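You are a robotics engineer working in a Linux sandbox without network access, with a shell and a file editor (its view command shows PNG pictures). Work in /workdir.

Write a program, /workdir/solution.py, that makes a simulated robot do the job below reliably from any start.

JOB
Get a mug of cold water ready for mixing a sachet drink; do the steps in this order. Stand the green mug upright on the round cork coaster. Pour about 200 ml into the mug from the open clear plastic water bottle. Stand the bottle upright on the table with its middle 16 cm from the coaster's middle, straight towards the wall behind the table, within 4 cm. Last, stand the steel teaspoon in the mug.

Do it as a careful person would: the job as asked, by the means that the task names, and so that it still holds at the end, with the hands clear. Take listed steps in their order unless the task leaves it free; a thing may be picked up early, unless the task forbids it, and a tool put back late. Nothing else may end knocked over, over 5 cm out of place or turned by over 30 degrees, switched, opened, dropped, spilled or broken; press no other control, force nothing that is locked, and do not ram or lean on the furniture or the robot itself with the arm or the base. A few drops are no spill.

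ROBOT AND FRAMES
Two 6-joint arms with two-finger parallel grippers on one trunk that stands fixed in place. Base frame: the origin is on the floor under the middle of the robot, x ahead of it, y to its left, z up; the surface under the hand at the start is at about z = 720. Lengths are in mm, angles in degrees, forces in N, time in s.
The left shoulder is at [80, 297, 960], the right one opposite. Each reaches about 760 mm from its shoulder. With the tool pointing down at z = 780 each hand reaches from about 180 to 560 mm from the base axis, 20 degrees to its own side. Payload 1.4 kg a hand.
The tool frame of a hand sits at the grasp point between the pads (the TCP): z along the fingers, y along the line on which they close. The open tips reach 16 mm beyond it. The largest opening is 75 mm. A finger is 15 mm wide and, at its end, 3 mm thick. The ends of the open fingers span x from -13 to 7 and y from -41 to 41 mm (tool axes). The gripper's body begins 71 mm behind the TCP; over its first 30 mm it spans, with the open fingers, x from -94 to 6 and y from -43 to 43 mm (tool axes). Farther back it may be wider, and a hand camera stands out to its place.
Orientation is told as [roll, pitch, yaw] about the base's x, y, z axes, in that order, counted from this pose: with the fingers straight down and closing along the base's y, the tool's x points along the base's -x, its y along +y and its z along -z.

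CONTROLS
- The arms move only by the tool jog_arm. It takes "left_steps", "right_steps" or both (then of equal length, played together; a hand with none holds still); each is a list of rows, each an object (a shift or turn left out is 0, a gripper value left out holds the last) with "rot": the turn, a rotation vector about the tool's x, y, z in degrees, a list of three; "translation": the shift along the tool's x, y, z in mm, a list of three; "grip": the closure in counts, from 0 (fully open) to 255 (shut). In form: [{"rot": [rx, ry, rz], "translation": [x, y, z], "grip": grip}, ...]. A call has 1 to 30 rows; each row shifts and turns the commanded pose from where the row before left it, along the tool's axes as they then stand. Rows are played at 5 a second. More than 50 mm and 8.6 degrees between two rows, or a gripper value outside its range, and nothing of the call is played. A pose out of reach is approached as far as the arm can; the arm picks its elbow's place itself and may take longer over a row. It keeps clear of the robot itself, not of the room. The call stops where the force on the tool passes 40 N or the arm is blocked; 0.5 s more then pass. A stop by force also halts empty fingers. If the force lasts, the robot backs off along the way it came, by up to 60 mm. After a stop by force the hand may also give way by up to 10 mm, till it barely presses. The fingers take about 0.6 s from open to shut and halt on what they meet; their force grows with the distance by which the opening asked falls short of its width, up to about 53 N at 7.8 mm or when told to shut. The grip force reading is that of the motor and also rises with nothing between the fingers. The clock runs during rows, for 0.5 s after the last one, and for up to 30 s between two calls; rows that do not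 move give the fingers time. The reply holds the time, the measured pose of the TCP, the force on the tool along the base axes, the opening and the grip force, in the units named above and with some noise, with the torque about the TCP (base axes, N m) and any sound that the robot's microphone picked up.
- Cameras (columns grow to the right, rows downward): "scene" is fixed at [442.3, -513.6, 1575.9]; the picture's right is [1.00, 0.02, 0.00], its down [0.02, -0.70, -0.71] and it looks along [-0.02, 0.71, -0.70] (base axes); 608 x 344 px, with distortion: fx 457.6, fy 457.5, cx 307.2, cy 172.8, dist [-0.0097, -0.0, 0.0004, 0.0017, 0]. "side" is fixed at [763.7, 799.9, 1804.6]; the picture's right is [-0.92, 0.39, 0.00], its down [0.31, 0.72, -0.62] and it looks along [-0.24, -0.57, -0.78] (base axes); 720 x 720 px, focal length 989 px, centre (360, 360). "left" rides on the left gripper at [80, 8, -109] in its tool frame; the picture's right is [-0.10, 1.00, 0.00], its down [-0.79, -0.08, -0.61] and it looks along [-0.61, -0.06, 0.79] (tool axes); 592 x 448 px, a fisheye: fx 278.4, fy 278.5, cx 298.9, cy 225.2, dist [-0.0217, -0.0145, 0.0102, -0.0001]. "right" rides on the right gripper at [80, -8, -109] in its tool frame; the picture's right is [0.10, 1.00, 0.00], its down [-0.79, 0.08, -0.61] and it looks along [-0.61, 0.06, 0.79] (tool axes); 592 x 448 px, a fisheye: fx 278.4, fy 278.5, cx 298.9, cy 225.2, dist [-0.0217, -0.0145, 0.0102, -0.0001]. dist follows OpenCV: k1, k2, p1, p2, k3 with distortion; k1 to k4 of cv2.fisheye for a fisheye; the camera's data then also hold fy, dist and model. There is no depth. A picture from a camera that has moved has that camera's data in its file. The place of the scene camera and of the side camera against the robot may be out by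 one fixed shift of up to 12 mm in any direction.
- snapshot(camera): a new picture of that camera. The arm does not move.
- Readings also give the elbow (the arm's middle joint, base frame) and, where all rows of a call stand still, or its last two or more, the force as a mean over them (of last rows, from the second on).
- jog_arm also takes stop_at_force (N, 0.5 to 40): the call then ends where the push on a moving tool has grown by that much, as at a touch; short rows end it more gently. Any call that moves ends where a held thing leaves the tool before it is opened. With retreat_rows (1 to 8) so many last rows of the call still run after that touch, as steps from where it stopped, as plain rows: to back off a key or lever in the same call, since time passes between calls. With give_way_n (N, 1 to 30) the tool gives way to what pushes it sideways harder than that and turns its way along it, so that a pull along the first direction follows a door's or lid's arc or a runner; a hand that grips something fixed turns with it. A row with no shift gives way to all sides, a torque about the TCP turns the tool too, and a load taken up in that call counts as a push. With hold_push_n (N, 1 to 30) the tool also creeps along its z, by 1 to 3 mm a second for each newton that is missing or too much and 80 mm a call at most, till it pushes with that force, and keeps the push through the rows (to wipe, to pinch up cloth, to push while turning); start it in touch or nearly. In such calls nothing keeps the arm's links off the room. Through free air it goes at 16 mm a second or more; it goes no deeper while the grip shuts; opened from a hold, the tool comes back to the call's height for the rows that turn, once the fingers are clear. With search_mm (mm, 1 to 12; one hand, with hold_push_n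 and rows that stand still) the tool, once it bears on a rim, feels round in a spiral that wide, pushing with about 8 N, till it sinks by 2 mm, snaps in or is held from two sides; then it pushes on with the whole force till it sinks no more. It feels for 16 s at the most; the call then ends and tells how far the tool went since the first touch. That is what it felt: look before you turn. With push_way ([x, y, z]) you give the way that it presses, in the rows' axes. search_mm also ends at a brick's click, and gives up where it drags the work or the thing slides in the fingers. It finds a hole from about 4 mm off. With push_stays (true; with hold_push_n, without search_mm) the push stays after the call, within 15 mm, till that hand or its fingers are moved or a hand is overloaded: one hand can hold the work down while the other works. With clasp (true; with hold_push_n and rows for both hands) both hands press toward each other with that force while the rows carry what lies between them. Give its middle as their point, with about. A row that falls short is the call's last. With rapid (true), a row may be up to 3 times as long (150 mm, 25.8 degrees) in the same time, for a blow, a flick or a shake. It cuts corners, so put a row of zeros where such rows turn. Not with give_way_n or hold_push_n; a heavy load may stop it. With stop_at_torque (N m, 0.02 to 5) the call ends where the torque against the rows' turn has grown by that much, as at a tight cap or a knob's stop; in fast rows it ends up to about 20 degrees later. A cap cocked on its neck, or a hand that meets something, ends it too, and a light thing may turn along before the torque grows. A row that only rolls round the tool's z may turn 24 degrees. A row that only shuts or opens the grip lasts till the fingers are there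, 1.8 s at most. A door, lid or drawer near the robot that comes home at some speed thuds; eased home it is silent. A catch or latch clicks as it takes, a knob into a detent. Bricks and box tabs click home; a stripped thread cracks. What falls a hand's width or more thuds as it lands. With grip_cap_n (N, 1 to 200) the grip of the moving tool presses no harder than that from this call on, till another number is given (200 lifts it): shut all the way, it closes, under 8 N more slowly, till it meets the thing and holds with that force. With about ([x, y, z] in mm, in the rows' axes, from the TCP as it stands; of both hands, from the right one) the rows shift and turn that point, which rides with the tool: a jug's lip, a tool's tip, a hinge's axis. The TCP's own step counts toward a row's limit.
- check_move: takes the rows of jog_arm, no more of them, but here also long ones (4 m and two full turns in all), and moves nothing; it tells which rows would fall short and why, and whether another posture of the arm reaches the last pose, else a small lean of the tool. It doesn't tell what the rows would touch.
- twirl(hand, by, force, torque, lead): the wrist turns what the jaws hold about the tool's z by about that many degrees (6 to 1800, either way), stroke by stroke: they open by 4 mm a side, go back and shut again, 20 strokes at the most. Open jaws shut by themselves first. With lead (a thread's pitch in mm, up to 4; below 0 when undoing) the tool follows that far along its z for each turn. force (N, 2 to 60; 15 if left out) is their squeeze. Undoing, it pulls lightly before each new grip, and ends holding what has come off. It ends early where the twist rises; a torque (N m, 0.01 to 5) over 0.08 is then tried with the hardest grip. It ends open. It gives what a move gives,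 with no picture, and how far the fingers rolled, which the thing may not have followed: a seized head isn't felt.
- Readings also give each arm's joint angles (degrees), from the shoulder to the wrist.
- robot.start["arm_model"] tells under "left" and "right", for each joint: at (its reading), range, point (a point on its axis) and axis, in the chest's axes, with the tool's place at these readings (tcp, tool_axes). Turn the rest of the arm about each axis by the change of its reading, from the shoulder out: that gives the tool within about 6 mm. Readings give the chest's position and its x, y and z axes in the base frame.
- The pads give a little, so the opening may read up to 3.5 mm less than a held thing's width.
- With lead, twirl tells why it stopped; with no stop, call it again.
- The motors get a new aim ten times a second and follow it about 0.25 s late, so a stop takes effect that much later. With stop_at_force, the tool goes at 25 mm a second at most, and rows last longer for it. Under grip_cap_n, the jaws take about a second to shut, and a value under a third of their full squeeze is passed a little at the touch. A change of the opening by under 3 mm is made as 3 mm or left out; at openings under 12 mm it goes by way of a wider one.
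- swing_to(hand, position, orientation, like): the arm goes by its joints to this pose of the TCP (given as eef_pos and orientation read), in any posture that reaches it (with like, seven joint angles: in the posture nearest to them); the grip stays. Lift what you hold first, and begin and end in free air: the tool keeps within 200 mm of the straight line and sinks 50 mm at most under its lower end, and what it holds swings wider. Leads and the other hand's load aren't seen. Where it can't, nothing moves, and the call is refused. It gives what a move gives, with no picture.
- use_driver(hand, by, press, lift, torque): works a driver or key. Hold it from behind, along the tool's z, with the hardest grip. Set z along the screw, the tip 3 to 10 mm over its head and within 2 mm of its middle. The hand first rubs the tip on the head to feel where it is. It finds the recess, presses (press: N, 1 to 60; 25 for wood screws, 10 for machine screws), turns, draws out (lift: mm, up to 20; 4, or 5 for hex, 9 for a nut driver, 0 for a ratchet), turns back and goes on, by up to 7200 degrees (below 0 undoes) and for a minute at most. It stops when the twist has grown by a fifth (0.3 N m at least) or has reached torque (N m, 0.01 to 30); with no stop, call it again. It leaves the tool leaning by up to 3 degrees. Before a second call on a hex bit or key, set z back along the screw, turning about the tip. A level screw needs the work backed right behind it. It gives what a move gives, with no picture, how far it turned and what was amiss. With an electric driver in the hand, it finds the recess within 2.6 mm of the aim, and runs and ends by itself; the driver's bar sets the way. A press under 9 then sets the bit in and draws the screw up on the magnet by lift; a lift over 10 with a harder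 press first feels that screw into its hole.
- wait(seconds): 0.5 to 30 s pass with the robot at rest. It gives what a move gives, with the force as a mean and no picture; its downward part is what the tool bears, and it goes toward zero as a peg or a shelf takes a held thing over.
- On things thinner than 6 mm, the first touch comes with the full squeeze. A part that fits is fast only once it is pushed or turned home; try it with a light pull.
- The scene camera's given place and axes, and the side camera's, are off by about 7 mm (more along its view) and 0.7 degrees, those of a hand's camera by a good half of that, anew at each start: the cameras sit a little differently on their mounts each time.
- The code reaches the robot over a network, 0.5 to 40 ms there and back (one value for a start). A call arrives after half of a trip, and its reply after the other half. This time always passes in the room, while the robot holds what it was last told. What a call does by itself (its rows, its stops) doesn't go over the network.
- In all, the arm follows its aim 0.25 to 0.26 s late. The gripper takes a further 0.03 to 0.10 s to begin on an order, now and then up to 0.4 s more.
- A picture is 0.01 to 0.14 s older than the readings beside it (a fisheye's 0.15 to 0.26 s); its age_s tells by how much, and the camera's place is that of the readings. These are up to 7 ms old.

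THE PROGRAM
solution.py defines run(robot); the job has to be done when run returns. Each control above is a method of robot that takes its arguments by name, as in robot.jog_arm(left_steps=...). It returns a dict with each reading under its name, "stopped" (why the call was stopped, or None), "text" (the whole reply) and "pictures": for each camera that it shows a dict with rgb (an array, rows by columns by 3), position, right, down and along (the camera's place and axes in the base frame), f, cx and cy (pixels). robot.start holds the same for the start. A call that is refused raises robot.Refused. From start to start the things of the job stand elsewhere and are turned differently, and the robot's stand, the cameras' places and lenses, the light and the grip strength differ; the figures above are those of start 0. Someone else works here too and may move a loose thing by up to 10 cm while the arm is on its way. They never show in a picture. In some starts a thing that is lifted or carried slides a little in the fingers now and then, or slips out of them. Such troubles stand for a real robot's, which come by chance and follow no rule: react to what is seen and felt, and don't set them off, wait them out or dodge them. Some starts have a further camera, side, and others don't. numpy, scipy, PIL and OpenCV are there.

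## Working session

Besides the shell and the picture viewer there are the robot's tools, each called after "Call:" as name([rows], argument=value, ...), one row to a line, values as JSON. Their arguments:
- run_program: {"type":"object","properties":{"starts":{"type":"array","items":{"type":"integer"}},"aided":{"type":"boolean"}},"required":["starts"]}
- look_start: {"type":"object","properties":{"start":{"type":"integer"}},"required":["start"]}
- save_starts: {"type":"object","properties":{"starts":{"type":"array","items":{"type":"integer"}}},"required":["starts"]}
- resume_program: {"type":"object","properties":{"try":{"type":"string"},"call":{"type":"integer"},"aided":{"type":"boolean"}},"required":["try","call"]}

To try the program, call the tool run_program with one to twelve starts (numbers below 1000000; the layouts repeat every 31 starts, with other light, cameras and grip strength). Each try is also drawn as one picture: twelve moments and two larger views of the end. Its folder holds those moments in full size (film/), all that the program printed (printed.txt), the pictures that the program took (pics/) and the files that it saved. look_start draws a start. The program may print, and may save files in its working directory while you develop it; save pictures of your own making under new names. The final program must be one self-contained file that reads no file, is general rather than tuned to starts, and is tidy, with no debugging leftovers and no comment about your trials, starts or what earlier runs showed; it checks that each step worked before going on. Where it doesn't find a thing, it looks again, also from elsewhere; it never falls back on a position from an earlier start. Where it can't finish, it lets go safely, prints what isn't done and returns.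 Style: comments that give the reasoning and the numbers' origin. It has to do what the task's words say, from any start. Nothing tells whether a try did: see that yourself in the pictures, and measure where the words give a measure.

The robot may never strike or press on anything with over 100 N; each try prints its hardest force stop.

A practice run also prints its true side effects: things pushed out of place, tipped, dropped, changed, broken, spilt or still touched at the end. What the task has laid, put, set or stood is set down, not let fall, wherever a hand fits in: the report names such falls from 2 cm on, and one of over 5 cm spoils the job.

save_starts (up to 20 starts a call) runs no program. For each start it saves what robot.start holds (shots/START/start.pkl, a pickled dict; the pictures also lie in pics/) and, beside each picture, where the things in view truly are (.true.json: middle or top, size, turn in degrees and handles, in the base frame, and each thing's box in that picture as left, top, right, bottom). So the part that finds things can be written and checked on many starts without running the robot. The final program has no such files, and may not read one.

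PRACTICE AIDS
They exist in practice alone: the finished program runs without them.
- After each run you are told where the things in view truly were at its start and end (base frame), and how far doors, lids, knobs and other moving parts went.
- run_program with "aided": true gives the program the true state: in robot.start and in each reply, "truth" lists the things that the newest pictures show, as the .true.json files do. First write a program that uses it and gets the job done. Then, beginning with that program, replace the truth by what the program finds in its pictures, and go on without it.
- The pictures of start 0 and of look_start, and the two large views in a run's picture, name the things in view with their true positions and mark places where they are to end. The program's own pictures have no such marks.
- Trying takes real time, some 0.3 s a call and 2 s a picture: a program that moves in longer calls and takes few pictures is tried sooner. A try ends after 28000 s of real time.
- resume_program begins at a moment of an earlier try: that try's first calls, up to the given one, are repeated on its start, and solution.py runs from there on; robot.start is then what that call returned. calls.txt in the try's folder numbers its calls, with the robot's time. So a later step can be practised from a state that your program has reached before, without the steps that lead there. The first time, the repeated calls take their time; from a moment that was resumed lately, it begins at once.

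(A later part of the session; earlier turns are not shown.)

```bash
cd /workdir/dev; cat parts/60_plan* parts/70_hand*
```

```text
# ------------------------------------------------------------------------ planning
# The arm is covered with balls (x, y, z, radius) and the room with upright cylinders
# (x, y, radius, top). The hand's sizes were measured on pictures of it.

FINGER = [(16, -8, 3), (0, -22, 6), (-25, -42, 14), (-40, -62, 21), (-52, -94, 26)]  # z, back edge, thickness
HAND_BODY = [(x, y, -72, 15) for x in (-79, -44, -9) for y in (-45, 0, 45)] + [
    (-44, 0, -110, 32), (-44, 0, -150, 32), (-44, 0, -190, 36), (10, 0, -119, 10), (35, 0, -119, 10),
    (60, 0, -119, 10), (88, 0, -116, 23)]  # palm, motor, camera stalk, camera
LINK_BALLS = {2: [(0, 0, 0, 50), (80, 0, 50, 45), (160, 0, 60, 42), (245, 0, 60, 45)],
              4: [(0, 0, 0, 42), (70, 0, 0, 46)]}  # by the joint's index
SHELF = (-9810, 0, 10000, 895)  # the slab under the shoulders ends at x = 190
SAFE = 25.0                     # more room than this is worth nothing


def finger_points(width):
    return np.array([(x, side * (max(width, 1) / 2 + y), z) for z, back, thickness in FINGER
                     for x in np.linspace(back, 7, 2 + (7 - back) // 35) for y in (0, thickness) for side in (-1, 1)])


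def cover(arm, q, width, held=()):
    """The centres and radii of the balls that cover an arm in postures q, and of those that it holds."""
    frames = chain(arm.side, q)
    tool_balls = np.vstack([np.pad(finger_points(width), ((0, 0), (0, 1))), HAND_BODY, np.reshape(held, (-1, 4))])
    groups = [(frames[i], np.array(balls, float)) for i, balls in LINK_BALLS.items()] + [(frames[-1], tool_balls)]
    return (np.concatenate([apply(arm.base @ frame, balls[:, :3]) for frame, balls in groups], -2),
            np.concatenate([balls[:, 3] for _, balls in groups]))


def solids_of(thing, pose=None):
    pose = thing.pose if pose is None else pose
    x, radius, height = thing.solids.T
    return np.column_stack([apply(pose, np.outer(x, [1, 0, 0]))[:, :2], radius, pose[2, 3] + height])


def slack(arm, q):
    """How many degrees the postures are from a joint's limit or a stretched elbow; below 0 if out of reach."""
    readings = q - arm.offsets
    to_limit = np.minimum(readings - LIMITS[:, 0], LIMITS[:, 1] - readings).min(-1)
    return np.nan_to_num(np.minimum(to_limit - 3, q[..., 2] - ELBOW_STRAIGHT - 12), nan=-99)


def room(arm, q, solids, width, held=()):
    """The least distance of the arm and what it holds from the table, the solids and the other arm."""
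    result = np.full(q.shape[:-1], -99.0)
    usable = slack(arm, q) > 0
    centres, radii = cover(arm, q[usable], width, held)
    gaps = centres[..., 2] - TABLE_Z
    for x, y, radius, top in [*solids, SHELF]:
        beside, above = np.hypot(centres[..., 0] - x, centres[..., 1] - y) - radius, centres[..., 2] - top
        outside = np.hypot(beside.clip(0), above.clip(0))
        gaps = np.minimum(gaps, np.where(outside > 0, outside, np.maximum(beside, above)))
    other = arm.other
    for posture in (other.joints, *other.intended):
        others, other_radii = cover(other, posture, other.width, other.held_balls())
        between = (cdist(centres.reshape(-1, 3), others) - other_radii).min(1).reshape(gaps.shape)
        gaps = np.minimum(gaps, between - 15)  # the arms' errors add up, hence 15 mm more
    result[usable] = (gaps - radii).min(-1)
    return result


def in_sight(eyes, points, balls):
    """For each eye, the share of its points that none of the balls hides."""
    centres, radii = balls[:, :3], balls[:, 3]
    ways = (points - eyes[:, None])[:, :, None]
    offsets = centres - eyes[:, None, None]
    along = ((offsets * ways).sum(-1) / (ways * ways).sum(-1)).clip(0, 1)
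    return (norm(offsets - along[..., None] * ways) > np.maximum(radii, 12)).all(-1).mean(-1)


def merit(arm, poses, solids, width, held=()):
    """Rates ways of doing a thing, each a row of poses, by their worst; below 0 is no way."""
    q = arm.inverse(poses)
    space, free = room(arm, q, solids, width, held).min(-1), slack(arm, q).min(-1)
    twist = norm(q[..., 4:] - [90, 0]).max(-1)  # a straight wrist is the best calibrated
    return np.where(space > 5, 10 + np.minimum(space, SAFE) + 0.7 * np.minimum(free, 15) - 0.04 * twist, -1e3)


def route(arm, goal, solids, upright):
    """Postures that lead clear of everything to the goal pose, or None.

    The plain way turns all joints evenly, or keeps what is held upright. It is lifted
    and bent aside as little as will do; a load is kept low, in case it should slip.
    """
    start = arm.pose
    if upright:
        plain = straight(start, goal, count=24)
    else:
        plain = arm.forward(np.linspace(arm.inverse(start), arm.inverse(goal), 25)[1:])
    plain = np.concatenate([[start] * 8, plain, [goal] * 8])
    rise = np.r_[np.arange(8) / 7, np.ones(24), np.arange(8)[::-1] / 8]
    bow = np.r_[np.zeros(8), np.sin(np.linspace(0, np.pi, 25)[1:]).clip(0) ** 0.8, np.zeros(8)]
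    x, y, z, lift = grid([0, -60, -130, -200, 60], [0, -70, 70, -150, 150], [0, 130], [0, 25, 70, 130, 220])
    costs = 0.05 * np.hypot(x, y) + (0.3 if upright else 0.05) * (z + lift)
    best_cost, best = np.inf, None
    for batch in np.array_split(np.argsort(costs), 25):
        if costs[batch[0]] > best_cost:
            break
        bows = shift(*np.multiply.outer([x[batch], y[batch], z[batch]], bow))
        q = arm.inverse(shift(z=np.outer(lift[batch], rise)) @ bows @ plain)
        space = room(arm, q, solids, arm.width, arm.held_balls())
        # Neither end need have more room than it has; in between, a tight spot counts heavily.
        ends = np.minimum(space[:, 0], space[:, -1])
        sound = (space.min(1) > np.minimum(ends - 1, 10)) & (ends > -99) & (abs(np.diff(q, axis=1)).max((1, 2)) < 25)
        total = np.where(sound, costs[batch] + 0.3 * ((1.5 * SAFE - space).clip(0) ** 2).mean(1), np.inf)
        if total.min() < best_cost:
            best_cost, best = total.min(), q[total.argmin()]
    return best

# ----------------------------------------------------------------------- handling

HEADINGS = np.arange(-180, 180, 7.5)
CARRY_HEIGHT = 22.0       # clears the spoon and a bottle's cap, and is no great fall
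MOVED = 12.0              # the cameras agree better than this; a thing that is further off has been moved
TOUR = SURVEY[[2, 7, 9]]  # these show the whole work area between them

# How the fingers take a thing: their opening before, their force, the widths that they
# read while they hold it, and how far the aim goes beneath the table to keep them down on it.
Jaws = collections.namedtuple("Jaws", "opening force narrowest widest press")


def pitched(degrees):
    """The tool pointing down, then tipped towards +x; its camera is underneath."""
    return turn("y", -degrees) @ DOWN


def all_round(place):
    return shift(*place) @ turn("z", HEADINGS)


def stood(pose, level):
    """The pose put upright on a level."""
    return shift(*pose[:2, 3], level) @ turn("z", bearing(pose[:3, 0]))


class Workplace:
    """The arms and the things, and the moves that all steps are made of."""

    def __init__(self, robot):
        self.arms = left, right = Arm(robot, "left"), Arm(robot, "right")
        left.other, right.other = right, left
        self.things = [make_coaster(), make_mug(), make_bottle(), make_spoon()]
        self.coaster, self.mug, self.bottle, self.spoon = self.things
        self.overview = []  # the survey's views
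        self.clutter = np.zeros((0, 4))
        self.setbacks = 0
        self.chance = np.random.default_rng(0)

    def best_first(self, scores):
        """The indices of the scores above 0, the best first; after setbacks, other ways get a chance."""
        order = np.argsort(-scores + self.chance.normal(0, min(2 * self.setbacks, 8), len(scores)))
        return order[scores[order] > 0]

    def in_turn(self):
        """The arms in the order in which they best get out of the way: empty before laden, high before low."""
        return sorted(self.arms, key=lambda arm: (arm.held is not None, -arm.pose[2, 3]))

    def standing(self, *but):
        """The things that are known to stand about, but for these."""
        but = [*but, *(arm.held for arm in self.arms)]
        return [thing for thing in self.things if thing.pose is not None and thing not in but]

    def solids(self, *but):
        return np.vstack([self.clutter] + [solids_of(thing) for thing in self.standing(*but)])

    def level_under(self, thing, place):
        return TABLE_Z + COASTER_HEIGHT * (thing is self.mug and norm((place - self.coaster.place)[:2]) < 50)

    # Looking

    def spot(self, thing, views, reach=130, around=None):
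        """Looks for a thing round where it was; tells whether it is there."""
        around = thing.place if around is None else around
        steps = np.arange(-reach, reach + 1, 5)
        pose, clarity = thing.search(views, around[0] + steps, around[1] + steps, self.level_under(thing, around))
        print("  spot", thing.name, views[0].arm.name[0], len(views), pose[:3, 3] - around, round(bearing(pose[:3, 0])), round(clarity, 2))  #DBG
        if clarity > thing.clear:
            # A single picture may hide the mug's handle, or leave open whether it is in front or behind.
            if thing is self.mug and len(views) == 1 and norm(turn_vector(inv(thing.pose) @ pose)) > 25:
                pose = shift(*(pose[:3, 3] - thing.place)) @ thing.pose
            thing.pose = pose
        return clarity > thing.clear

    def confirm(self, thing, view, reach=130):
        """Makes sure that a thing is still in its place, and takes that place more exactly."""
        was = thing.place
        require(self.spot(thing, [view], reach) and norm((thing.place - was)[:2]) < MOVED,
                f"the {thing.name} is not where it was")

    def take_stock(self, views, things):
        """Finds the things, wherever on the table they stand."""
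        for thing in things:
            if thing.pose is None or not self.spot(thing, views, 15):
                guess, _ = thing.search(views, np.arange(200, 850, 7), np.arange(-550, 600, 7), TABLE_Z)
                require(self.spot(thing, views, 15, guess[:3, 3]), f"the {thing.name} is not to be seen")

    def tour(self):
        """Pictures of the table by the free hands; after more than one setback, from every survey posture."""
        free = [arm for arm in self.in_turn() if not arm.held]
        for arm in free:
            self.park(arm)
        views = []
        for arm in free:
            for posture in TOUR if self.setbacks < 2 else SURVEY:
                path = route(arm, arm.forward(posture + arm.offsets), self.solids(), upright=False)
                if path is not None:
                    arm.move(path, 200)
                    views.append(arm.look())
            self.park(arm)
        require(views, "no camera gets a view of the table")
        return views

    def watch(self, thing, busy, poses, rises, sights):
        """Has the idle hand look at a thing from so many degrees above, and gives that view.

        It keeps clear of the poses that the busy hand is about to take, and has as much as
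        it can of `sights` (points on the thing, for an eye towards +x) in sight at the last
        of them. If the thing does not show, it tries from other sides.
        """
        arm = busy.other
        way, spin, distance, rise = grid(np.arange(-180, 180, 15), [0, -35, 35, -70, 70], [270, 330, 400, 480], rises)
        sides = shift(*thing.place) @ turn("z", way)
        # The fingers stand in the middle of the picture, so the thing is held 22 degrees beside them.
        hands = (sides @ shift(z=thing.solids[0, 2]) @ turn("y", 90 - rise) @ turn("z", spin + 180)
                 @ shift(z=distance) @ pitched(22 - CAMERA_PITCH) @ shift(*-arm.mount[:3, 3]))
        reachable = slack(arm, arm.inverse(hands)) > 0
        hands, sides, way, distance = hands[reachable], sides[reachable], way[reachable], distance[reachable]
        busy.intended = coming = busy.inverse(poses)
        scores = merit(arm, hands[:, None], self.solids(), OPENING) - 0.05 * (distance - 270)
        busy.intended = []
        for posture in (busy.joints, coming[-1]):
            balls = np.vstack([np.column_stack(cover(busy, posture, busy.width, busy.held_balls())),
                               *(other.balls_at(other.pose) for other in self.standing(thing))])
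            scores += 25 * in_sight((hands @ arm.mount)[:, :3, 3], apply(sides, sights), balls)
        for _ in range(3):
            order = self.best_first(scores)
            k = order[self.travel(arm, hands[order], within=None)]
            print("watch", way[k], distance[k], rise[reachable][k], round(scores[k]))  #DBG
            was, view = thing.place, arm.look()
            if self.spot(thing, [view]):
                require(norm((thing.place - was)[:2]) < MOVED, f"the {thing.name} has been moved")
                return view
            scores[abs((way - way[k] + 180) % 360 - 180) < 40] = -1
        raise Trouble(f"the {thing.name} is not to be seen")

    def follow_slide(self, arm):
        """Sees whether the held thing has slid or turned between the pads, and allows for it."""
        thing, view = arm.held, arm.look()

        def slides(*ranges):
            x, z, tip = grid(*ranges)
            return inv(arm.in_hand) @ shift(x, 0, z) @ turn("y", tip) @ arm.in_hand

        was = view.tool @ arm.in_hand
        rough = thing.ranked([view], was @ slides(np.arange(-12, 25, 4), [0, -5, 5, 10], np.arange(-24, 25, 4)), 5.0)[0]
        now = thing.polish([view], rough, lambda step: slides(*np.outer([1, 1, 0.6], [0, -step, step])))
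        change = inv(view.tool) @ now @ inv(arm.in_hand)  #DBG
        print("  hold", thing.name, change[:3, 3], turn_vector(change)[1].round(1), round(thing.clarity([view], was), 2), round(thing.clarity([view], now), 2), arm.width)  #DBG
        # The picture's grain alone changes the clarity by less than 0.1.
        if thing.clarity([view], now) > max(thing.clarity([view], was) + 0.1, thing.clear):
            arm.in_hand = inv(view.tool) @ now

    # Moving

    def travel(self, arm, goals, within=1.5):
        """Goes to the first of the goal poses that a way leads to; tells which that was."""
        for index, goal in enumerate(goals[:12]):
            path = route(arm, goal, self.solids(), upright=arm.held in (self.mug, self.bottle))
            if path is not None:
                arm.move(path, 120 if arm.held else 200, within)
                return index
        raise Trouble(f"no clear way for the {arm.name} hand")

    def park(self, arm):
        if abs(arm.joints - arm.offsets - PARK).max() > 6:
            self.travel(arm, [arm.forward(PARK + arm.offsets)], within=None)

    def withdraw(self, arm, goal, speed, solids):
        """Goes straight towards a pose, as far as the arm reaches and has room."""
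        path = arm.line(goal)
        space = room(arm, path, solids, arm.width)
        usable = np.logical_and.accumulate(space > np.clip(space[0] - 3, -50, 10))
        if usable.any():
            arm.move(path[usable], speed)

    def pick(self, thing, plan, jaws):
        """Takes a thing, unless a hand has it already, and tells which hand that is.

        plan() gives options (score, arm, poses), the poses leading from the grasp outwards.
        The hand looks again at each of them, in case someone has moved the thing meanwhile.
        """
        for arm in self.arms:
            if arm.held is thing:
                return arm
        for arm in self.in_turn():
            if arm.held:
                self.put_back(arm)
            self.park(arm)
        scores, arms, ways = zip(*plan())
        order = self.best_first(np.array(scores))
        require(len(order), f"no way to take hold of the {thing.name}")
        arm = arms[order[0]]
        ways = [ways[k] for k in order if arms[k] is arm]
        grip, *stations = inv(thing.pose) @ ways[self.travel(arm, [way[-1] for way in ways])]
        print(thing.name, arm.name, round(scores[order[0]]), len(stations), arm.inverse(thing.pose @ grip).round(), grip[:3, 2])  #DBG
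        arm.jaws, arm.retreat = jaws, inv(grip) @ stations[:2][-1]
        self.confirm(thing, arm.look())
        arm.grip(jaws.opening)
        for station in stations[::-1] + [shift(z=2 * jaws.press) @ grip]:
            arm.move(arm.line(thing.pose @ station), 60, within=1.0)
            if station is not stations[-1]:
                self.confirm(thing, arm.look(), reach=40)
        arm.move(arm.line(shift(z=-jaws.press) @ thing.pose @ grip), 20, within=None if jaws.press else 1.5)
        print("  at grasp", (inv(thing.pose @ grip) @ arm.pose)[:3, 3], arm.read("contact_force"))  #DBG
        arm.grip(0, jaws.force)
        print("  closed", arm.width, arm.read("finger_force"))  #DBG
        require(arm.holds(), f"the fingers did not close on the {thing.name} as they should")
        arm.held, arm.borne, arm.setbacks = thing, 0.0, 0
        if thing is not self.spoon:  # which the shut fingers hide
            self.spot(thing, [arm.look()], reach=10)
        arm.in_hand = inv(arm.pose) @ thing.pose
        print("  in grip", (arm.in_hand @ grip)[:3, 3])  #DBG
        lift = arm.line(shift(z=CARRY_HEIGHT) @ arm.pose)
        arm.bear(1.0, lift[0] / 2 + arm.joints / 2)
        arm.move(lift, 40, within=2.0)
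        if thing is not self.spoon:
            self.follow_slide(arm)
        return arm

    def carry(self, arm, place):
        """Brings the held thing over a place, turned as suits the arm; gives its pose to be."""
        poses = all_round(place)
        tools = poses @ inv(arm.in_hand)
        above, solids = shift(z=CARRY_HEIGHT) @ tools, self.solids()
        scores = np.minimum(merit(arm, np.stack([tools, tools @ arm.retreat], 1), solids, arm.jaws.opening),
                            merit(arm, above[:, None], solids, arm.width, arm.held_balls()))
        order = self.best_first(scores + 6 - 0.03 * norm(turn_vector(inv(arm.pose) @ tools)))
        return poses[order[self.travel(arm, above[order])]]

    def set_down(self, arm, pose):
        """Lowers the held thing from just above a pose, hands over its weight and lets go."""
        thing = arm.held
        if thing is not self.spoon:
            self.follow_slide(arm)
        tool = pose @ inv(arm.in_hand)
        arm.move(arm.line(shift(z=10) @ tool), 40, within=1.0)
        # The hand's height may be out by 5 mm, and the soft arm presses with only 0.6 N for each mm beyond.
        arm.move(arm.line(shift(z=-7) @ tool), 20)
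        print("  down", (arm.pose @ arm.in_hand - pose)[:3, 3], arm.read("contact_force"))  #DBG
        arm.bear(0.0, arm.joints)
        print("  down", (arm.pose @ arm.in_hand - pose)[:3, 3], arm.read("contact_force"))  #DBG
        thing.pose = pose
        self.let_go(arm)

    def put_back(self, arm):
        pose = arm.held.pose
        self.travel(arm, [shift(z=CARRY_HEIGHT) @ pose @ inv(arm.in_hand)])
        self.set_down(arm, pose)

    def let_go(self, arm):
        """Opens the fingers and backs off the way they came."""
        arm.held, arm.trim = None, 0 * arm.trim
        arm.grip(arm.jaws.opening)
        self.withdraw(arm, arm.pose @ arm.retreat, 60, [])
        arm.retreat = None
        arm.grip(OPENING)

    def sort_out(self):
        """After a setback: free hands rise above all that may have been moved; a load that keeps giving trouble goes back."""
        for arm in self.in_turn():
            if arm.held and not arm.holds():
                pose = arm.pose @ arm.in_hand
                arm.held.pose, arm.held = stood(pose, self.level_under(arm.held, pose[:3, 3])), None
            if arm.held:
                arm.setbacks += 1
                if arm.setbacks == 1:
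                    continue
                self.park(arm.other)
                self.put_back(arm)
            if arm.retreat is not None:
                self.let_go(arm)
            if arm.pose[2, 3] < 1000:
                self.withdraw(arm, shift(z=1040 - arm.pose[2, 3]) @ arm.pose, 120, self.solids())
```

```bash
cd /workdir/dev; cat parts/80_job*
```

```text
# ------------------------------------------------------------------------- the job

SETBACKS = 10  # after so many the job is given up

# The mug is wider than the jaws open, so they pinch its wall. The more the hand is pitched,
# the longer the chord that a finger cuts in the mug, so the less deep it goes.
MUG_JAWS = Jaws(48, 200, 1.5, 20, 0)
RIM_GRIPS = [(25, 15, -2), (38, 12, 0), (50, 9, 2), (62, 6, 4)]  # pitch, depth, lead that centres the chord

# The bottle is thin, so it gets half the full squeeze. It is taken as near its weight's
# middle as the camera under the hand allows.
BOTTLE_JAWS = Jaws(OPENING, 25, 48, 70, 0)
BOTTLE_GRIP = shift(-4, 0, 100) @ pitched(75)
# The hand comes from the side, best from so far that a bottle moved by 10 cm is still clear
# of it. Where there is no room for that, it comes steeply down past the bottle's shoulder.
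BOTTLE_APPROACHES = [(shift(-np.array(backs), 0, ups) @ BOTTLE_GRIP, bonus) for backs, ups, bonus in [
    ([0, 38, 75, 115, 155], [0, 0, 0, 15, 40], 6), ([0, 38, 75, 115], [0, 0, 0, 15], 3),
    ([0, 38, 75], [0, 0, 0], 0), ([0, 28, 55], [0, 25, 55], -3)]]


def spoon_grip(along, flip, pitch, lean):
    """The tool in the spoon's frame, its tips on the table beside the handle; flip 180 has the camera over the bowl."""
    low = 16 * np.cos(np.radians(pitch)) + 7.5 * np.sin(np.radians(abs(pitch)))  # the tips' lowest corner
    return shift(along) @ turn("x", lean) @ shift(z=low) @ turn("z", flip) @ pitched(pitch)


# Each grip comes with what it costs: leaning sideways lifts one fingertip off the thin handle.
# With the first kind the fingers clear the mug's rim by 9 mm or more. The second kind only
# has to move the spoon, so it takes the handle where that arches highest.
SPOON_JAWS = Jaws(30, 200, 1, 14, 4)
DIPPING_GRIPS = [(spoon_grip(-84, flip, pitch, lean), 0.8 * abs(lean))
                 for flip, pitch in [(180, -20), (180, -10), (180, 0), (0, 34), (0, 28)] for lean in (0, -8, 8)]
SHIFTING_GRIPS = [(spoon_grip(-52, flip, pitch, lean), 0.8 * abs(lean))
                  for flip in (0, 180) for pitch in (-20, 0, 18, 34) for lean in (0, -12, 12, -24, 24)]


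class Job(Workplace):
    """The four steps, and the checks that they hold."""

    def __init__(self, robot):
        super().__init__(robot)
        self.water = 0.0  # in the mug, as last seen

    def mug_goal(self):
        return self.coaster.place + COASTER_HEIGHT * UP

    def bottle_goal(self):
        return self.coaster.place + [BOTTLE_OFFSET, 0, 0]

    def off(self, thing, goal):
        return norm((thing.place - goal)[:2]) if thing in self.standing() else np.inf

    def undone(self):
        """The steps that are not done, as last seen. The limits leave room for the cameras' 5 mm or 10 ml."""
        known = self.coaster.pose is not None
        steps = {self.place_mug: known and self.off(self.mug, self.mug_goal()) < 14,
                 self.pour_water: self.water > WATER - 18,
                 self.stand_bottle: known and self.off(self.bottle, self.bottle_goal()) < 28,
                 self.stand_spoon: self.spoon not in self.things}
        return [step for step, done in steps.items() if not done]

    def look_round(self):
        if self.overview:
            views = self.tour()
        else:
            views = survey(self.arms)
            for arm in self.arms:
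                learn_wood(arm, views)
            self.overview = views
        held = [arm.held for arm in self.arms]
        self.take_stock(views, [thing for thing in self.things if thing not in held])
        if not len(self.clutter):
            self.clutter = find_clutter(self.overview, self.solids())

    def work(self):
        """Does what is still to do, in order, and looks over the table after each step that frees the hands."""
        self.look_round()
        while self.undone():
            step = self.undone()[0]
            step()
            if not any(arm.held for arm in self.arms):
                self.look_round()
            require(step not in self.undone(), f"'{step.__name__.replace('_', ' ')}' has not worked out")

    # The mug

    def plan_mug(self):
        body = solids_of(self.mug)
        body[0, 3] -= 60  # one finger goes inside
        others, lifts = self.solids(self.mug), shift(z=np.array([0.0, 50.0]))
        turns = abs((HEADINGS[:, None] - HEADINGS + 180) % 360 - 180)
        for arm, (pitch, depth, lead), side in itertools.product(self.arms, RIM_GRIPS, (-1, 1)):
            grip = shift(lead, 35 * side, MUG_HEIGHT - depth) @ pitched(pitch)
            picks, puts = (lifts @ (all_round(place) @ grip)[:, None] for place in (self.mug.place, self.mug_goal()))
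            then = (merit(arm, puts, others, MUG_JAWS.opening) - 0.04 * turns).max(1)
            scores = np.minimum(merit(arm, picks, np.vstack([others, body]), MUG_JAWS.opening), then) - 0.1 * pitch + 10
            yield from ((score, arm, poses) for score, poses in zip(scores, picks))

    def place_mug(self):
        arm = self.pick(self.mug, self.plan_mug, MUG_JAWS)
        pose = self.carry(arm, self.mug_goal())
        self.watch(self.coaster, arm, pose @ inv(arm.in_hand) @ [arm.retreat, np.eye(4)], (30, 40, 50), hoop(50, 6, count=4))
        self.set_down(arm, shift(*(self.mug_goal() - pose[:3, 3])) @ pose)

    # The bottle

    def pouring(self, way, spin, tilt):
        """The bottle's pose as it is tilted towards the heading `way`, turned by `spin` about its axis.

        From 45 degrees on, long before water comes, its lip (13 mm off the axis) is 12 mm short
        of the mug's middle. It comes down to 22 mm over the rim, with its foot clear of the table.
        """
        cos, sin = np.cos(np.radians(tilt)), np.sin(np.radians(tilt))
        back = 12 + 1.6 * np.maximum(45 - tilt, 0)
        up = np.maximum(MUG_HEIGHT + 22 + 0.7 * np.maximum(85 - tilt, 0), BOTTLE_HEIGHT * cos + 19 * sin + CARRY_HEIGHT)
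        return (shift(*self.mug.place) @ turn("z", way) @ shift(-back, 0, up)
                @ turn("y", tilt) @ shift(-13, 0, -BOTTLE_HEIGHT) @ turn("z", spin))

    def pouring_merits(self, arm, grip):
        way, spin = grid(np.arange(-180, 180, 15), [-60, -45, -30, 30, 45, 60])
        poses = self.pouring(way[:, None], spin[:, None], np.array([0, 20, 40, 55, 72, 84, 96.0])) @ grip
        return way, spin, merit(arm, poses, self.solids(self.bottle), self.bottle.girth, self.bottle.balls_at(inv(grip)))

    def plan_bottle(self):
        others = self.solids(self.bottle)
        for arm in self.arms:
            pouring = self.pouring_merits(arm, BOTTLE_GRIP)[2].max() + 10 if self.pour_water in self.undone() else np.inf
            for stations, bonus in BOTTLE_APPROACHES:
                picks, puts = (all_round(place)[:, None] @ stations for place in (self.bottle.place, self.bottle_goal()))
                later = min(pouring, merit(arm, puts[:, :3], others, OPENING).max())
                scores = merit(arm, picks, others, OPENING)
                scores = np.minimum(scores, later) + 0.1 * scores + bonus
                yield from ((score, arm, poses) for score, poses in zip(scores, picks))

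    def pour_water(self):
        """Tilts the bottle bit by bit while the other hand's camera reads the waterline in the mug."""
        arm = self.pick(self.bottle, self.plan_bottle, BOTTLE_JAWS)

        def grip():  # with the bottle's x taken along the fingers
            return turn("z", -bearing(inv(arm.in_hand)[:3, 2])) @ inv(arm.in_hand)

        ways, spins, scores = self.pouring_merits(arm, grip())
        starts = self.pouring(ways, spins, 0 * ways) @ grip()
        order = self.best_first(scores + 8 - 0.02 * norm(turn_vector(inv(arm.pose) @ starts))
                                - 0.01 * norm(starts[:, :3, 3] - arm.pose[:3, 3]))
        k = order[self.travel(arm, starts[order])]
        print("pour", ways[k], spins[k], round(scores[k]))  #DBG

        def tools(tilts):
            return self.pouring(ways[k], spins[k], tilts) @ grip()

        def tip(start, end, speed, within=None):
            arm.move(arm.inverse(tools(np.linspace(start, end, 2 + int(abs(end - start) / 2))[1:])), speed, within)
            return end

        far_wall = np.vstack([hoop(-MUG_BORE, z, 60, count=2) for z in (30, 57)])
        view = self.watch(self.mug, arm, tools(np.array([20, 40, 60, 96, 84.0])), (46, 53, 60), far_wall)
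        dry = 0 if self.water else np.nan_to_num(wall_blueness(view, self.mug.place))
        full = self.bottle.mass + self.water / 1000

        def read_water():
            view = arm.other.look()
            self.confirm(self.mug, view, reach=20)
            water = water_shown(wall_blueness(view, self.mug.place) - dry)
            require(water > self.water - 40, "the waterline is not to be seen")
            self.water, self.bottle.mass = water, full - water / 1000
            print(f"  tilt {tilt:.1f} {tilt_of(arm.pose @ arm.in_hand):.1f} water {water:.0f}")  #DBG

        tilt = 0.0
        try:
            read_water()
            while self.water < WATER - 6:
                # Even a brimful bottle gives less than 100 ml by 70 degrees, and a half-full one has
                # begun by 87. Then each degree gives 20 to 24 ml, within 3 s. At 100 it is empty.
                require(tilt < (100 if self.water else 87), "the water does not come, or is not to be seen")
                if tilt < 65:
                    tilt = tip(tilt, 45 if tilt < 30 else 70, 100, within=1.5)
                else:
                    tilt = tip(tilt, tilt + np.clip((WATER - self.water) / 28, 0.5, 2.5), 20)
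                before = tilt_of(arm.pose @ arm.in_hand)
                self.follow_slide(arm)
                tilt += tilt_of(arm.pose @ arm.in_hand) - before
                arm.wait(2.0)
                read_water()
        finally:
            if arm.holds():
                tilt = tip(tilt, 0, 80)
        read_water()
        print(f"{self.water:.0f} ml are in the mug")

    def stand_bottle(self):
        arm = self.pick(self.bottle, self.plan_bottle, BOTTLE_JAWS)
        self.park(arm.other)
        self.set_down(arm, self.carry(arm, self.bottle_goal()))

    # The spoon

    def dipping(self, heights):
        """The spoon's poses, bowl down and leaning 15 degrees, with its tip so high over the mug's floor.

        The tip enters the mug in the middle and ends 14 mm aside, so that the handle falls back on the rim.
        """
        heights = np.array(heights, float)
        return (all_round(self.mug.place)[:, None] @ shift(np.interp(heights, [0, 90], [14, 0]), 0, MUG_FLOOR + heights)
                @ turn("y", 90 - 15) @ shift(-22.5, 0, -10))

    def dipping_merits(self, arm, grip):
        body = solids_of(self.mug)
        body[0, 3] -= 25  # the fingertips go inside
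        poses = self.dipping([4, 60, 115]) @ grip
        poses = np.concatenate([poses, poses[:, :1] @ shift(z=-50)], 1)
        return merit(arm, poses, np.vstack([self.solids(self.mug, self.spoon), body]), 22)

    def pinching_merits(self, arm, tools):
        """The fingertips are meant to touch the table, so the room is judged a little higher up."""
        scores = merit(arm, shift(z=np.array([15.0, 60.0])) @ tools[..., None, :, :], self.solids(self.spoon), SPOON_JAWS.opening)
        return np.where(slack(arm, arm.inverse(tools)) > 0, scores, -1e3)

    def plan_spoon(self, grips=DIPPING_GRIPS):
        for arm, (grip, cost) in itertools.product(self.arms, grips):
            tool = self.spoon.pose @ grip
            score = self.pinching_merits(arm, tool[None])[0]
            if score > 0 and grips is DIPPING_GRIPS:
                score = min(score, self.dipping_merits(arm, grip).max() + 5)
            yield score - cost, arm, shift(z=np.array([0.0, 60.0])) @ tool

    def shift_spoon(self):
        """Lays the spoon on bare table nearby, turned so that it can be taken for dipping."""
        arm = self.pick(self.spoon, lambda: self.plan_spoon(SHIFTING_GRIPS), SPOON_JAWS)
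        x, y, yaw = grid(np.arange(300, 600, 50), np.arange(-350, 450, 50), np.arange(-180, 180, 30))
        poses = shift(x, y, TABLE_Z) @ turn("z", yaw) @ shift(47)
        around = apply(poses, np.column_stack(grid(np.arange(-145, 60, 25), [-40, 0, 40], [0])))
        gaps = [norm(around[..., :2] - solid[:2]) - solid[2] for solid in self.solids()]
        poses = poses[(wood_share(self.overview, around) > 0.6).all(1) & (np.min(gaps, (0, 2)) > 0)]
        again = [self.pinching_merits(taker, poses @ grip) for taker in self.arms for grip, cost in DIPPING_GRIPS
                 if not cost and self.dipping_merits(taker, grip).max() > 0]
        scores = np.minimum(self.pinching_merits(arm, poses @ inv(arm.in_hand)), np.max(again, 0, initial=-1e3))
        poses = poses[self.best_first(scores - 0.03 * norm(poses[:, :3, 3] - self.spoon.place))]
        self.set_down(arm, poses[self.travel(arm, shift(z=CARRY_HEIGHT) @ poses @ inv(arm.in_hand))])
        self.look_round()

    def stand_spoon(self):
        # A score under 22 means less than a centimetre of room, or a joint near its limit.
        if self.spoon in self.standing() and max(score for score, _, _ in self.plan_spoon()) < 22:
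            self.shift_spoon()
        arm = self.pick(self.spoon, self.plan_spoon, SPOON_JAWS)
        grip = inv(arm.in_hand)
        above = self.dipping([115])[:, 0] @ grip
        order = self.best_first(self.dipping_merits(arm, grip) + 6 - 0.03 * norm(turn_vector(inv(arm.pose) @ above)))
        k = order[self.travel(arm, above[order])]
        self.watch(self.mug, arm, self.dipping([60, 4])[k] @ grip, (30, 40, 50), hoop(39, MUG_HEIGHT, count=4))
        for height in (90, 4):
            arm.move(arm.line(self.dipping([height])[k, 0] @ grip), 40, within=1.5)
            arm.look(), arm.other.look()  #DBG
        print("  dipped", arm.read("contact_force"))  #DBG
        arm.jaws, arm.retreat = SPOON_JAWS._replace(opening=22), shift(z=-50)
        self.let_go(arm)
        arm.look(), arm.other.look()  #DBG
        self.things.remove(self.spoon)  # from now on it is part of the mug, which it makes taller and wider
        self.mug.solids = np.vstack([self.mug.solids, (0, 55, 130)])

    def give_up(self):
        """Sets down what a hand still holds, where it came from or else right below, and clears the hands away."""
        for arm in self.in_turn():
            with contextlib.suppress(Trouble):
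                if arm.held:
                    self.put_back(arm)
            with contextlib.suppress(Trouble):
                if arm.held:
                    pose = arm.pose @ arm.in_hand
                    self.set_down(arm, stood(pose, self.level_under(arm.held, pose[:3, 3])))
                if arm.retreat is not None:
                    self.let_go(arm)
                self.park(arm)


def run(robot):
    job = Job(robot)
    while job.setbacks < SETBACKS:
        try:
            if job.setbacks and job.overview:
                job.sort_out()
            job.work()
            print(f"done: the mug is {job.off(job.mug, job.mug_goal()):.0f} mm off the coaster's middle, "
                  f"the bottle {job.off(job.bottle, job.bottle_goal()):.0f} mm off its place")
            return
        except Trouble as trouble:
            print(f"setback: {trouble}")
            job.setbacks += 1
    job.give_up()
    print("not done:", ", ".join(step.__name__.replace("_", " ") for step in job.undone()) or "the last check")
```

```bash
cd /workdir/dev; cat mock.py; cat all.sh; cat mk.sh; cat build.py; cat lab.py; cat n1.py; ls /workdir /workdir/runs 2>/dev/null | head -60
```

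```text
"""Kinematic stand-in for the robot: tests logic and planning only."""
import sys,types,time,warnings,numpy as np,build,traceback
from common import load
from v8 import truepose
warnings.simplefilter('error',RuntimeWarning)
def trial(k,trouble=None,seed=0,verbose=False,hooks=False):
    S=types.ModuleType('S'); out=[]
    S.__dict__['print']=(lambda *a,**kw:(out.append(' '.join(map(str,a))),print(*a) if verbose else 0))
    exec(compile(build.source('hooks.py' if hooks else None),'solution_src','exec'),S.__dict__)
    np.set_printoptions(precision=1,suppress=True)
    for n in('BENDING','LOAD_BENDING','PLAY','FRICTION','SOFTNESS'): getattr(S,n)[:]=0
    rng=np.random.default_rng(seed+k); d,T=load(k); shift,turn,inv,norm=S.shift,S.turn,S.inv,S.norm
    P={n:truepose(T,n) for n in('coaster','mug','bottle','spoon')}; W=dict(water=0,bottle=rng.uniform(330,430),clock=0,pics=0,fired=False,phase='')
    TH=dict(mug=S.make_mug(),coaster=S.make_coaster(),bottle=S.make_bottle(),spoon=S.make_spoon())
    lid=np.array(T['lid']['centre'][:2]) if 'lid' in T else np.array(T['kettle base']['centre'][:2])+[-180,230] if 'kettle base' in T else np.array([550,-200.]); kb=lid+[180,-230]
    clutter=dict(lid=(*lid,16,733),base=(*kb,94,745),kettle=(*(kb+[100,182]),83,937),saucer=(*(kb+[28,607]),75,790))
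    seen=np.array([(*lid,23,750),(*kb,108,785),(*(kb+[105,172]),92,975),(*(kb+[25,607]),80,810),(*(kb+[10,735]),43,755)],float)
    S.find_clutter=lambda *a:seen
    worst={}
    def water_left(tilt):
        z=np.arange(3.5,213); r=np.interp(z,[137,190],[31.5,11.5]); l=(((213-z)/np.tan(np.radians(max(tilt,1)))-11.5)/r).clip(-1,1)
        return (r**2*(np.arccos(-l)+l*np.sqrt(1-l**2))).sum()/1000
    class A:
        def __init__(s,n): s.name=n; s.side=1 if n=='left' else -1; s.q=np.array(d[n+'_joint angles'])[S.JOINTS]; s.aim=S.forward(s.side,s.q); s.w=75.; s.held=None; s.base=np.eye(4)
    class R:
        class Refused(Exception): pass
        def __init__(s): s.a={n:A(n) for n in('left','right')}; s.start=s.read(); s.start['pictures']=d['pictures']
        def read(s,stopped=None):
            o=dict(stopped=stopped,clock=W['clock'])
            for n,a in s.a.items():
                p=S.forward(a.side,a.q)
                with warnings.catch_warnings():
                    warnings.simplefilter('ignore'); e=S.Rotation.from_matrix((p@S.DOWN)[:3,:3]).as_euler('xyz',degrees=True)
                o.update({n+'_eef_pos':p[:3,3],n+'_orientation':e,n+'_joint angles':np.insert(a.q,2,0),n+'_grip_width':a.w,n+'_contact_force':[0,0,0],n+'_finger_force':0})
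            return o
        def wait(s,seconds): W['clock']+=seconds; return s.read()
        def snapshot(s,camera): W['pics']+=1; return dict(pictures={camera:d['pictures'][camera]})
        def jog_arm(s,left_steps=None,right_steps=None,grip_cap_n=None):
            a=s.a['left' if left_steps else 'right']; b=s.a['right' if left_steps else 'left']; rows=left_steps or right_steps; assert 1<=len(rows)<=30; W['clock']+=0.5+len(rows)/5
            for r in rows:
                if 'grip' in r:
                    w=75*(1-r['grip']/255); p=S.forward(a.side,a.q)
                    if w<1:
                        a.w=0
                        for n,pt,tol,wd in(('mug',(0,0,85),45,7),('bottle',(0,0,100),15,57),('spoon',(-68,0,10),28,6)):
                            if norm(S.apply(P[n],[pt])[0]-p[:3,3])<tol: a.held=n; a.rel=inv(p)@P[n]; a.w=wd; a.rows=0
                    else:
                        a.w=w
                        if a.held and not(a.held=='spoon' and S.tilt_of(P['spoon'])>45): settle(a.held)
                        a.held=None
                    continue
                assert norm(np.array(r['translation']))<=50 and norm(np.array(r['rot']))<=8.6
                a.aim=a.aim@S.make_pose(r['translation'],S.Rotation.from_rotvec(r['rot'],degrees=True)); q=S.inverse(a.side,a.aim)
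                assert np.isfinite(q).all(); a.q=q.clip(*S.LIMITS.T); p=S.forward(a.side,a.q)
                if a.held:
                    P[a.held]=p@a.rel; a.rows+=1
                    if trouble==('slip',a.held) and not W['fired'] and a.rows>rng.integers(6,25):
                        W['fired']=True; settle(a.held); a.held=None; a.w=0; a.aim=p; return s.read('left the tool')
                    if trouble==('slide',a.held) and not W['fired'] and a.rows>rng.integers(6,60): W['fired']=True; a.rel=shift(4,0,0)@turn('y',-12)@a.rel
                    if a.held=='bottle':
                        flow=max(0,W['bottle']-water_left(S.tilt_of(P['bottle']))); W['bottle']-=flow; W['water']+=flow
                        if flow: worst['lip']=min(worst.get('lip',99),35-norm((S.apply(P['bottle'],[(0,0,213)])[0]-P['mug'][:3,3])[:2]))
                if trouble and trouble[0]=='move' and not W['fired'] and p[2,3]<980 and norm(p[:3,3]-P[trouble[1]][:3,3]-[0,0,80])<230 and W['phase']==trouble[2]:
                    n=trouble[1]
                    for _ in range(200):
                        new=shift(*(rng.uniform(40,100)*S.heading(rng.uniform(0,360))))@P[n]; ms=S.solids_of(TH[n],new)
                        os=[x for m in P if m!=n and m!=a.held for x in S.solids_of(TH[m],P[m])]+list(clutter.values())
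                        if new[0,3]>290 and min(norm(np.subtract(x[:2],y[:2]))-x[2]-y[2] for x in ms for y in os)>20: P[n]=new; W['fired']=True; break
                held=TH[a.held].balls_at(a.rel) if a.held else ()
                c,rad=S.cover(a,a.q,a.w,held)
                sol={n:S.solids_of(TH[n],P[n]) for n in P if n not in(a.held,b.held) and n!=W['phase'] and not(W['phase']=='spoon' and n=='mug') and not(n=='coaster' and W['phase']=='mug') and S.tilt_of(P[n])<45}
                sol.update({n:[x] for n,x in clutter.items()})
                for n,xs in sol.items():
                    for x,y,rr,top in xs:
                        g=(np.hypot((np.hypot(c[:,0]-x,c[:,1]-y)-rr).clip(0),(c[:,2]-top).clip(0))-rad).min(); key=W['phase']+':'+n; worst[key]=min(worst.get(key,999),g)
                c2,r2=S.cover(b,b.q,b.w,TH[b.held].balls_at(b.rel) if b.held else ()); worst['arms']=min(worst.get('arms',999),(S.cdist(c,c2)-r2-rad[:,None]).min())
            return s.read()
    def settle(n): P[n]=S.stood(P[n],720+6*(n=='mug' and norm((P[n]-P['coaster'])[:2,3])<50))
    def search(th,views,xs,ys,level):
        p=P[th.name]; seen=any(norm(v.pixels(p[:3,3]+th.middle)-v.centre)<270 and 0<v.pixels(p[:3,3]+th.middle)[1]<448 for v in views)
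        ok=seen and xs[0]-8<p[0,3]<xs[-1]+8 and ys[0]-8<p[1,3]<ys[-1]+8
        return (S.stood(p,level) if th.fixed else shift(*p[:2,3],level)) if ok else shift(xs[0],ys[0],level),0.7*ok
    S.Thing.search=search; S.calibrate=lambda a,v:0; S.learn_wood=lambda a,v:0
    S.wall_blueness=lambda v,p:np.zeros(3); S.water_shown=lambda b:W['water']*(W['water']>20)
    P0=dict(P)
    def bare(views,pts):
        os=[x for m in P0 for x in S.solids_of(TH[m],P0[m])]+list(clutter.values())
        return (np.min([norm(pts[...,:2]-x[:2])-x[2] for x in os],0)>0)&(pts[...,0]>kb[0]-455)&((pts[...,1]<kb[1]+850)|(pts[...,0]>kb[0]-170))
    S.wood_share=bare
    def slide(job,arm):
        arm.look(); a=robot.a[arm.name]
        if a.held:
            rel=a.rel if arm.held.fixed else a.rel@turn('z',S.bearing((inv(a.rel)@arm.in_hand)[:3,0]))
            if norm(S.turn_vector(inv(rel)@arm.in_hand))>3: arm.in_hand=rel
    S.Workplace.follow_slide=slide
    if hasattr(S.Job,'spoon_shows'): S.Job.spoon_shows=lambda s,*a:norm((P['spoon']-P['mug'])[:2,3])<35
    if hasattr(S.Job,'sight_spoon'): S.Job.sight_spoon=lambda s,*a:None
    for n,ph in(('place_mug','mug'),('pour_water','bottle'),('stand_bottle','bottle'),('stand_spoon','spoon')):
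        def wrap(f,ph):
            @S.functools.wraps(f)
            def g(s): W['phase']=ph; return f(s)
            return g
        setattr(S.Job,n,wrap(getattr(S.Job,n),ph))
    robot=R(); t=time.process_time()
    try: S.run(robot)
    except Exception: traceback.print_exc()
    res=(round(norm((P['mug']-P['coaster'])[:2,3])),round(W['water']),round(norm((P['bottle']-P['coaster'])[:2,3]-[160,0])),round(norm((P['spoon']-P['mug'])[:2,3])))
    good=res[0]<15 and 180<res[1]<225 and res[2]<30 and res[3]<35
    print(k,'ok ' if good else 'BAD',res,'t',round(W['clock']),'pics',W['pics'],'cpu',round(time.process_time()-t),'fired'*W['fired'],{a:round(b) for a,b in worst.items() if b<(22 if a=='arms' else 10)},[o[9:60] for o in out if o.startswith('setback')][:4],flush=True)
if __name__=='__main__':
    for k in eval(sys.argv[1]): trial(k,eval(sys.argv[2]) if len(sys.argv)>2 else None,verbose='-v' in sys.argv,hooks='-h' in sys.argv)
#!/bin/bash
export OMP_NUM_THREADS=1 OPENBLAS_NUM_THREADS=1
for t in "$@"; do echo "== $t"; python mock.py "range(31)" "$t" 2>&1; done
#!/bin/bash
cd /workdir/dev; python build.py hooks.py; python -c "import ast;ast.parse(open('/workdir/solution.py').read())"
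import glob,sys
def source(extra=None,debug=True):
    s=''.join(open(f).read() for f in sorted(glob.glob('/workdir/dev/parts/*.py')))
    if not debug: s=''.join(l for l in s.splitlines(True) if not l.rstrip().endswith('#DBG'))
    if extra: s+='\n'+open(extra).read()
    return s.rstrip('\n')+'\n'
if __name__=='__main__':
    open('/workdir/solution.py','w').write(source(sys.argv[1]) if len(sys.argv)>1 else source(debug=False))
import pickle,glob,json,numpy as np,cv2,types,sys
import build
S=types.ModuleType('S'); exec(compile(build.source(),'solution_src','exec'),S.__dict__)
globals().update({k:v for k,v in S.__dict__.items() if not k.startswith('__')})
np.set_printoptions(precision=2,suppress=True,linewidth=200)
class FA: pass
def rec(path):
    D=pickle.load(open(f'/workdir/runs/{path}/rec.pkl','rb')); arms={}
    for n,a in D['arms'].items():
        o=S.Arm.__new__(S.Arm); o.base=np.eye(4); o.held=None; o.__dict__.update(a); o.name=n; o.side=1 if n=='left' else -1; arms[n]=o
    V=[]
    for v in D['views']:
        a=arms[v['name']]; a.bent_joints=lambda v=v:v['joints']; a.reply={a.name+'_grip_width':v['width']}; w=S.View(a,v['pic']); w.tag=v['tag']; w.truth=tr(v['truth']); w.clock=v['clock']; w.extra=v; V.append(w)
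    for a in arms.values(): S.learn_wood(a,[v for v in V if v.tag=='survey'])
    return D,arms,V
def tr(l):
    T={}
    for t in l or []: T.setdefault(t['name']+('_top' if 'top' in t else ''),t)
    return T
def mont(ims,cols,name='o.png'):
    ims=list(ims); h=max(i.shape[0] for i in ims); w=max(i.shape[1] for i in ims)
    ims=[np.pad(i if i.ndim==3 else np.dstack([i]*3),((0,h-i.shape[0]),(0,w-i.shape[1]),(0,0))) for i in ims]
    while len(ims)%cols: ims.append(np.zeros_like(ims[0]))
    cv2.imwrite('/workdir/dev/'+name,np.vstack([np.hstack(ims[i:i+cols]) for i in range(0,len(ims),cols)])[:,:,::-1])
def line(im,uv,col=(255,0,0),closed=False): cv2.polylines(im,[np.int32(np.asarray(uv)*16)],closed,col,1,cv2.LINE_AA,4)
def label(im,t): cv2.putText(im,str(t),(4,16),0,0.5,(255,0,0),1,cv2.LINE_AA); return im
def circ(c,r,n=48): return np.asarray(c,float)+r*heading(np.linspace(0,360,n))
from lab import *
import sys
for r in sys.argv[1:]:
    D=pickle.load(open(f'/workdir/runs/{r}/rec.pkl','rb'))
    L=[l for l in D['log'] if l[0]=='jog_arm']; print(r,len(L),len(D['calls'])); n=0
    for j,(c,l) in enumerate(zip(D['calls'],L)):
        e=c['aim']-c['read']
        if not abs(e).max()<6:
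            n+=1
            if n<7: print(j,c['name'],c['clock'],c['n'],c['aim'],c['read'],'\n    ',l[2]['text'][:420 if n<3 else 0].replace('\n',' | '))
    print('count',n); del D,L
/workdir:
dev
pics
runs
shots
solution.py
start0

/workdir/runs:
003_start0
004_start1
004_start10
004_start3
005_start1
005_start10
005_start3
005_start4
006_start1
007_start3
008_start1
008_start10
008_start17
008_start4
009_start1
010_start1
011_start3
012_start3
013_start0
013_start3
014_start0
014_start3
015_start0
015_start1
015_start2
015_start5
016_start0
016_start1
016_start2
016_start5
```

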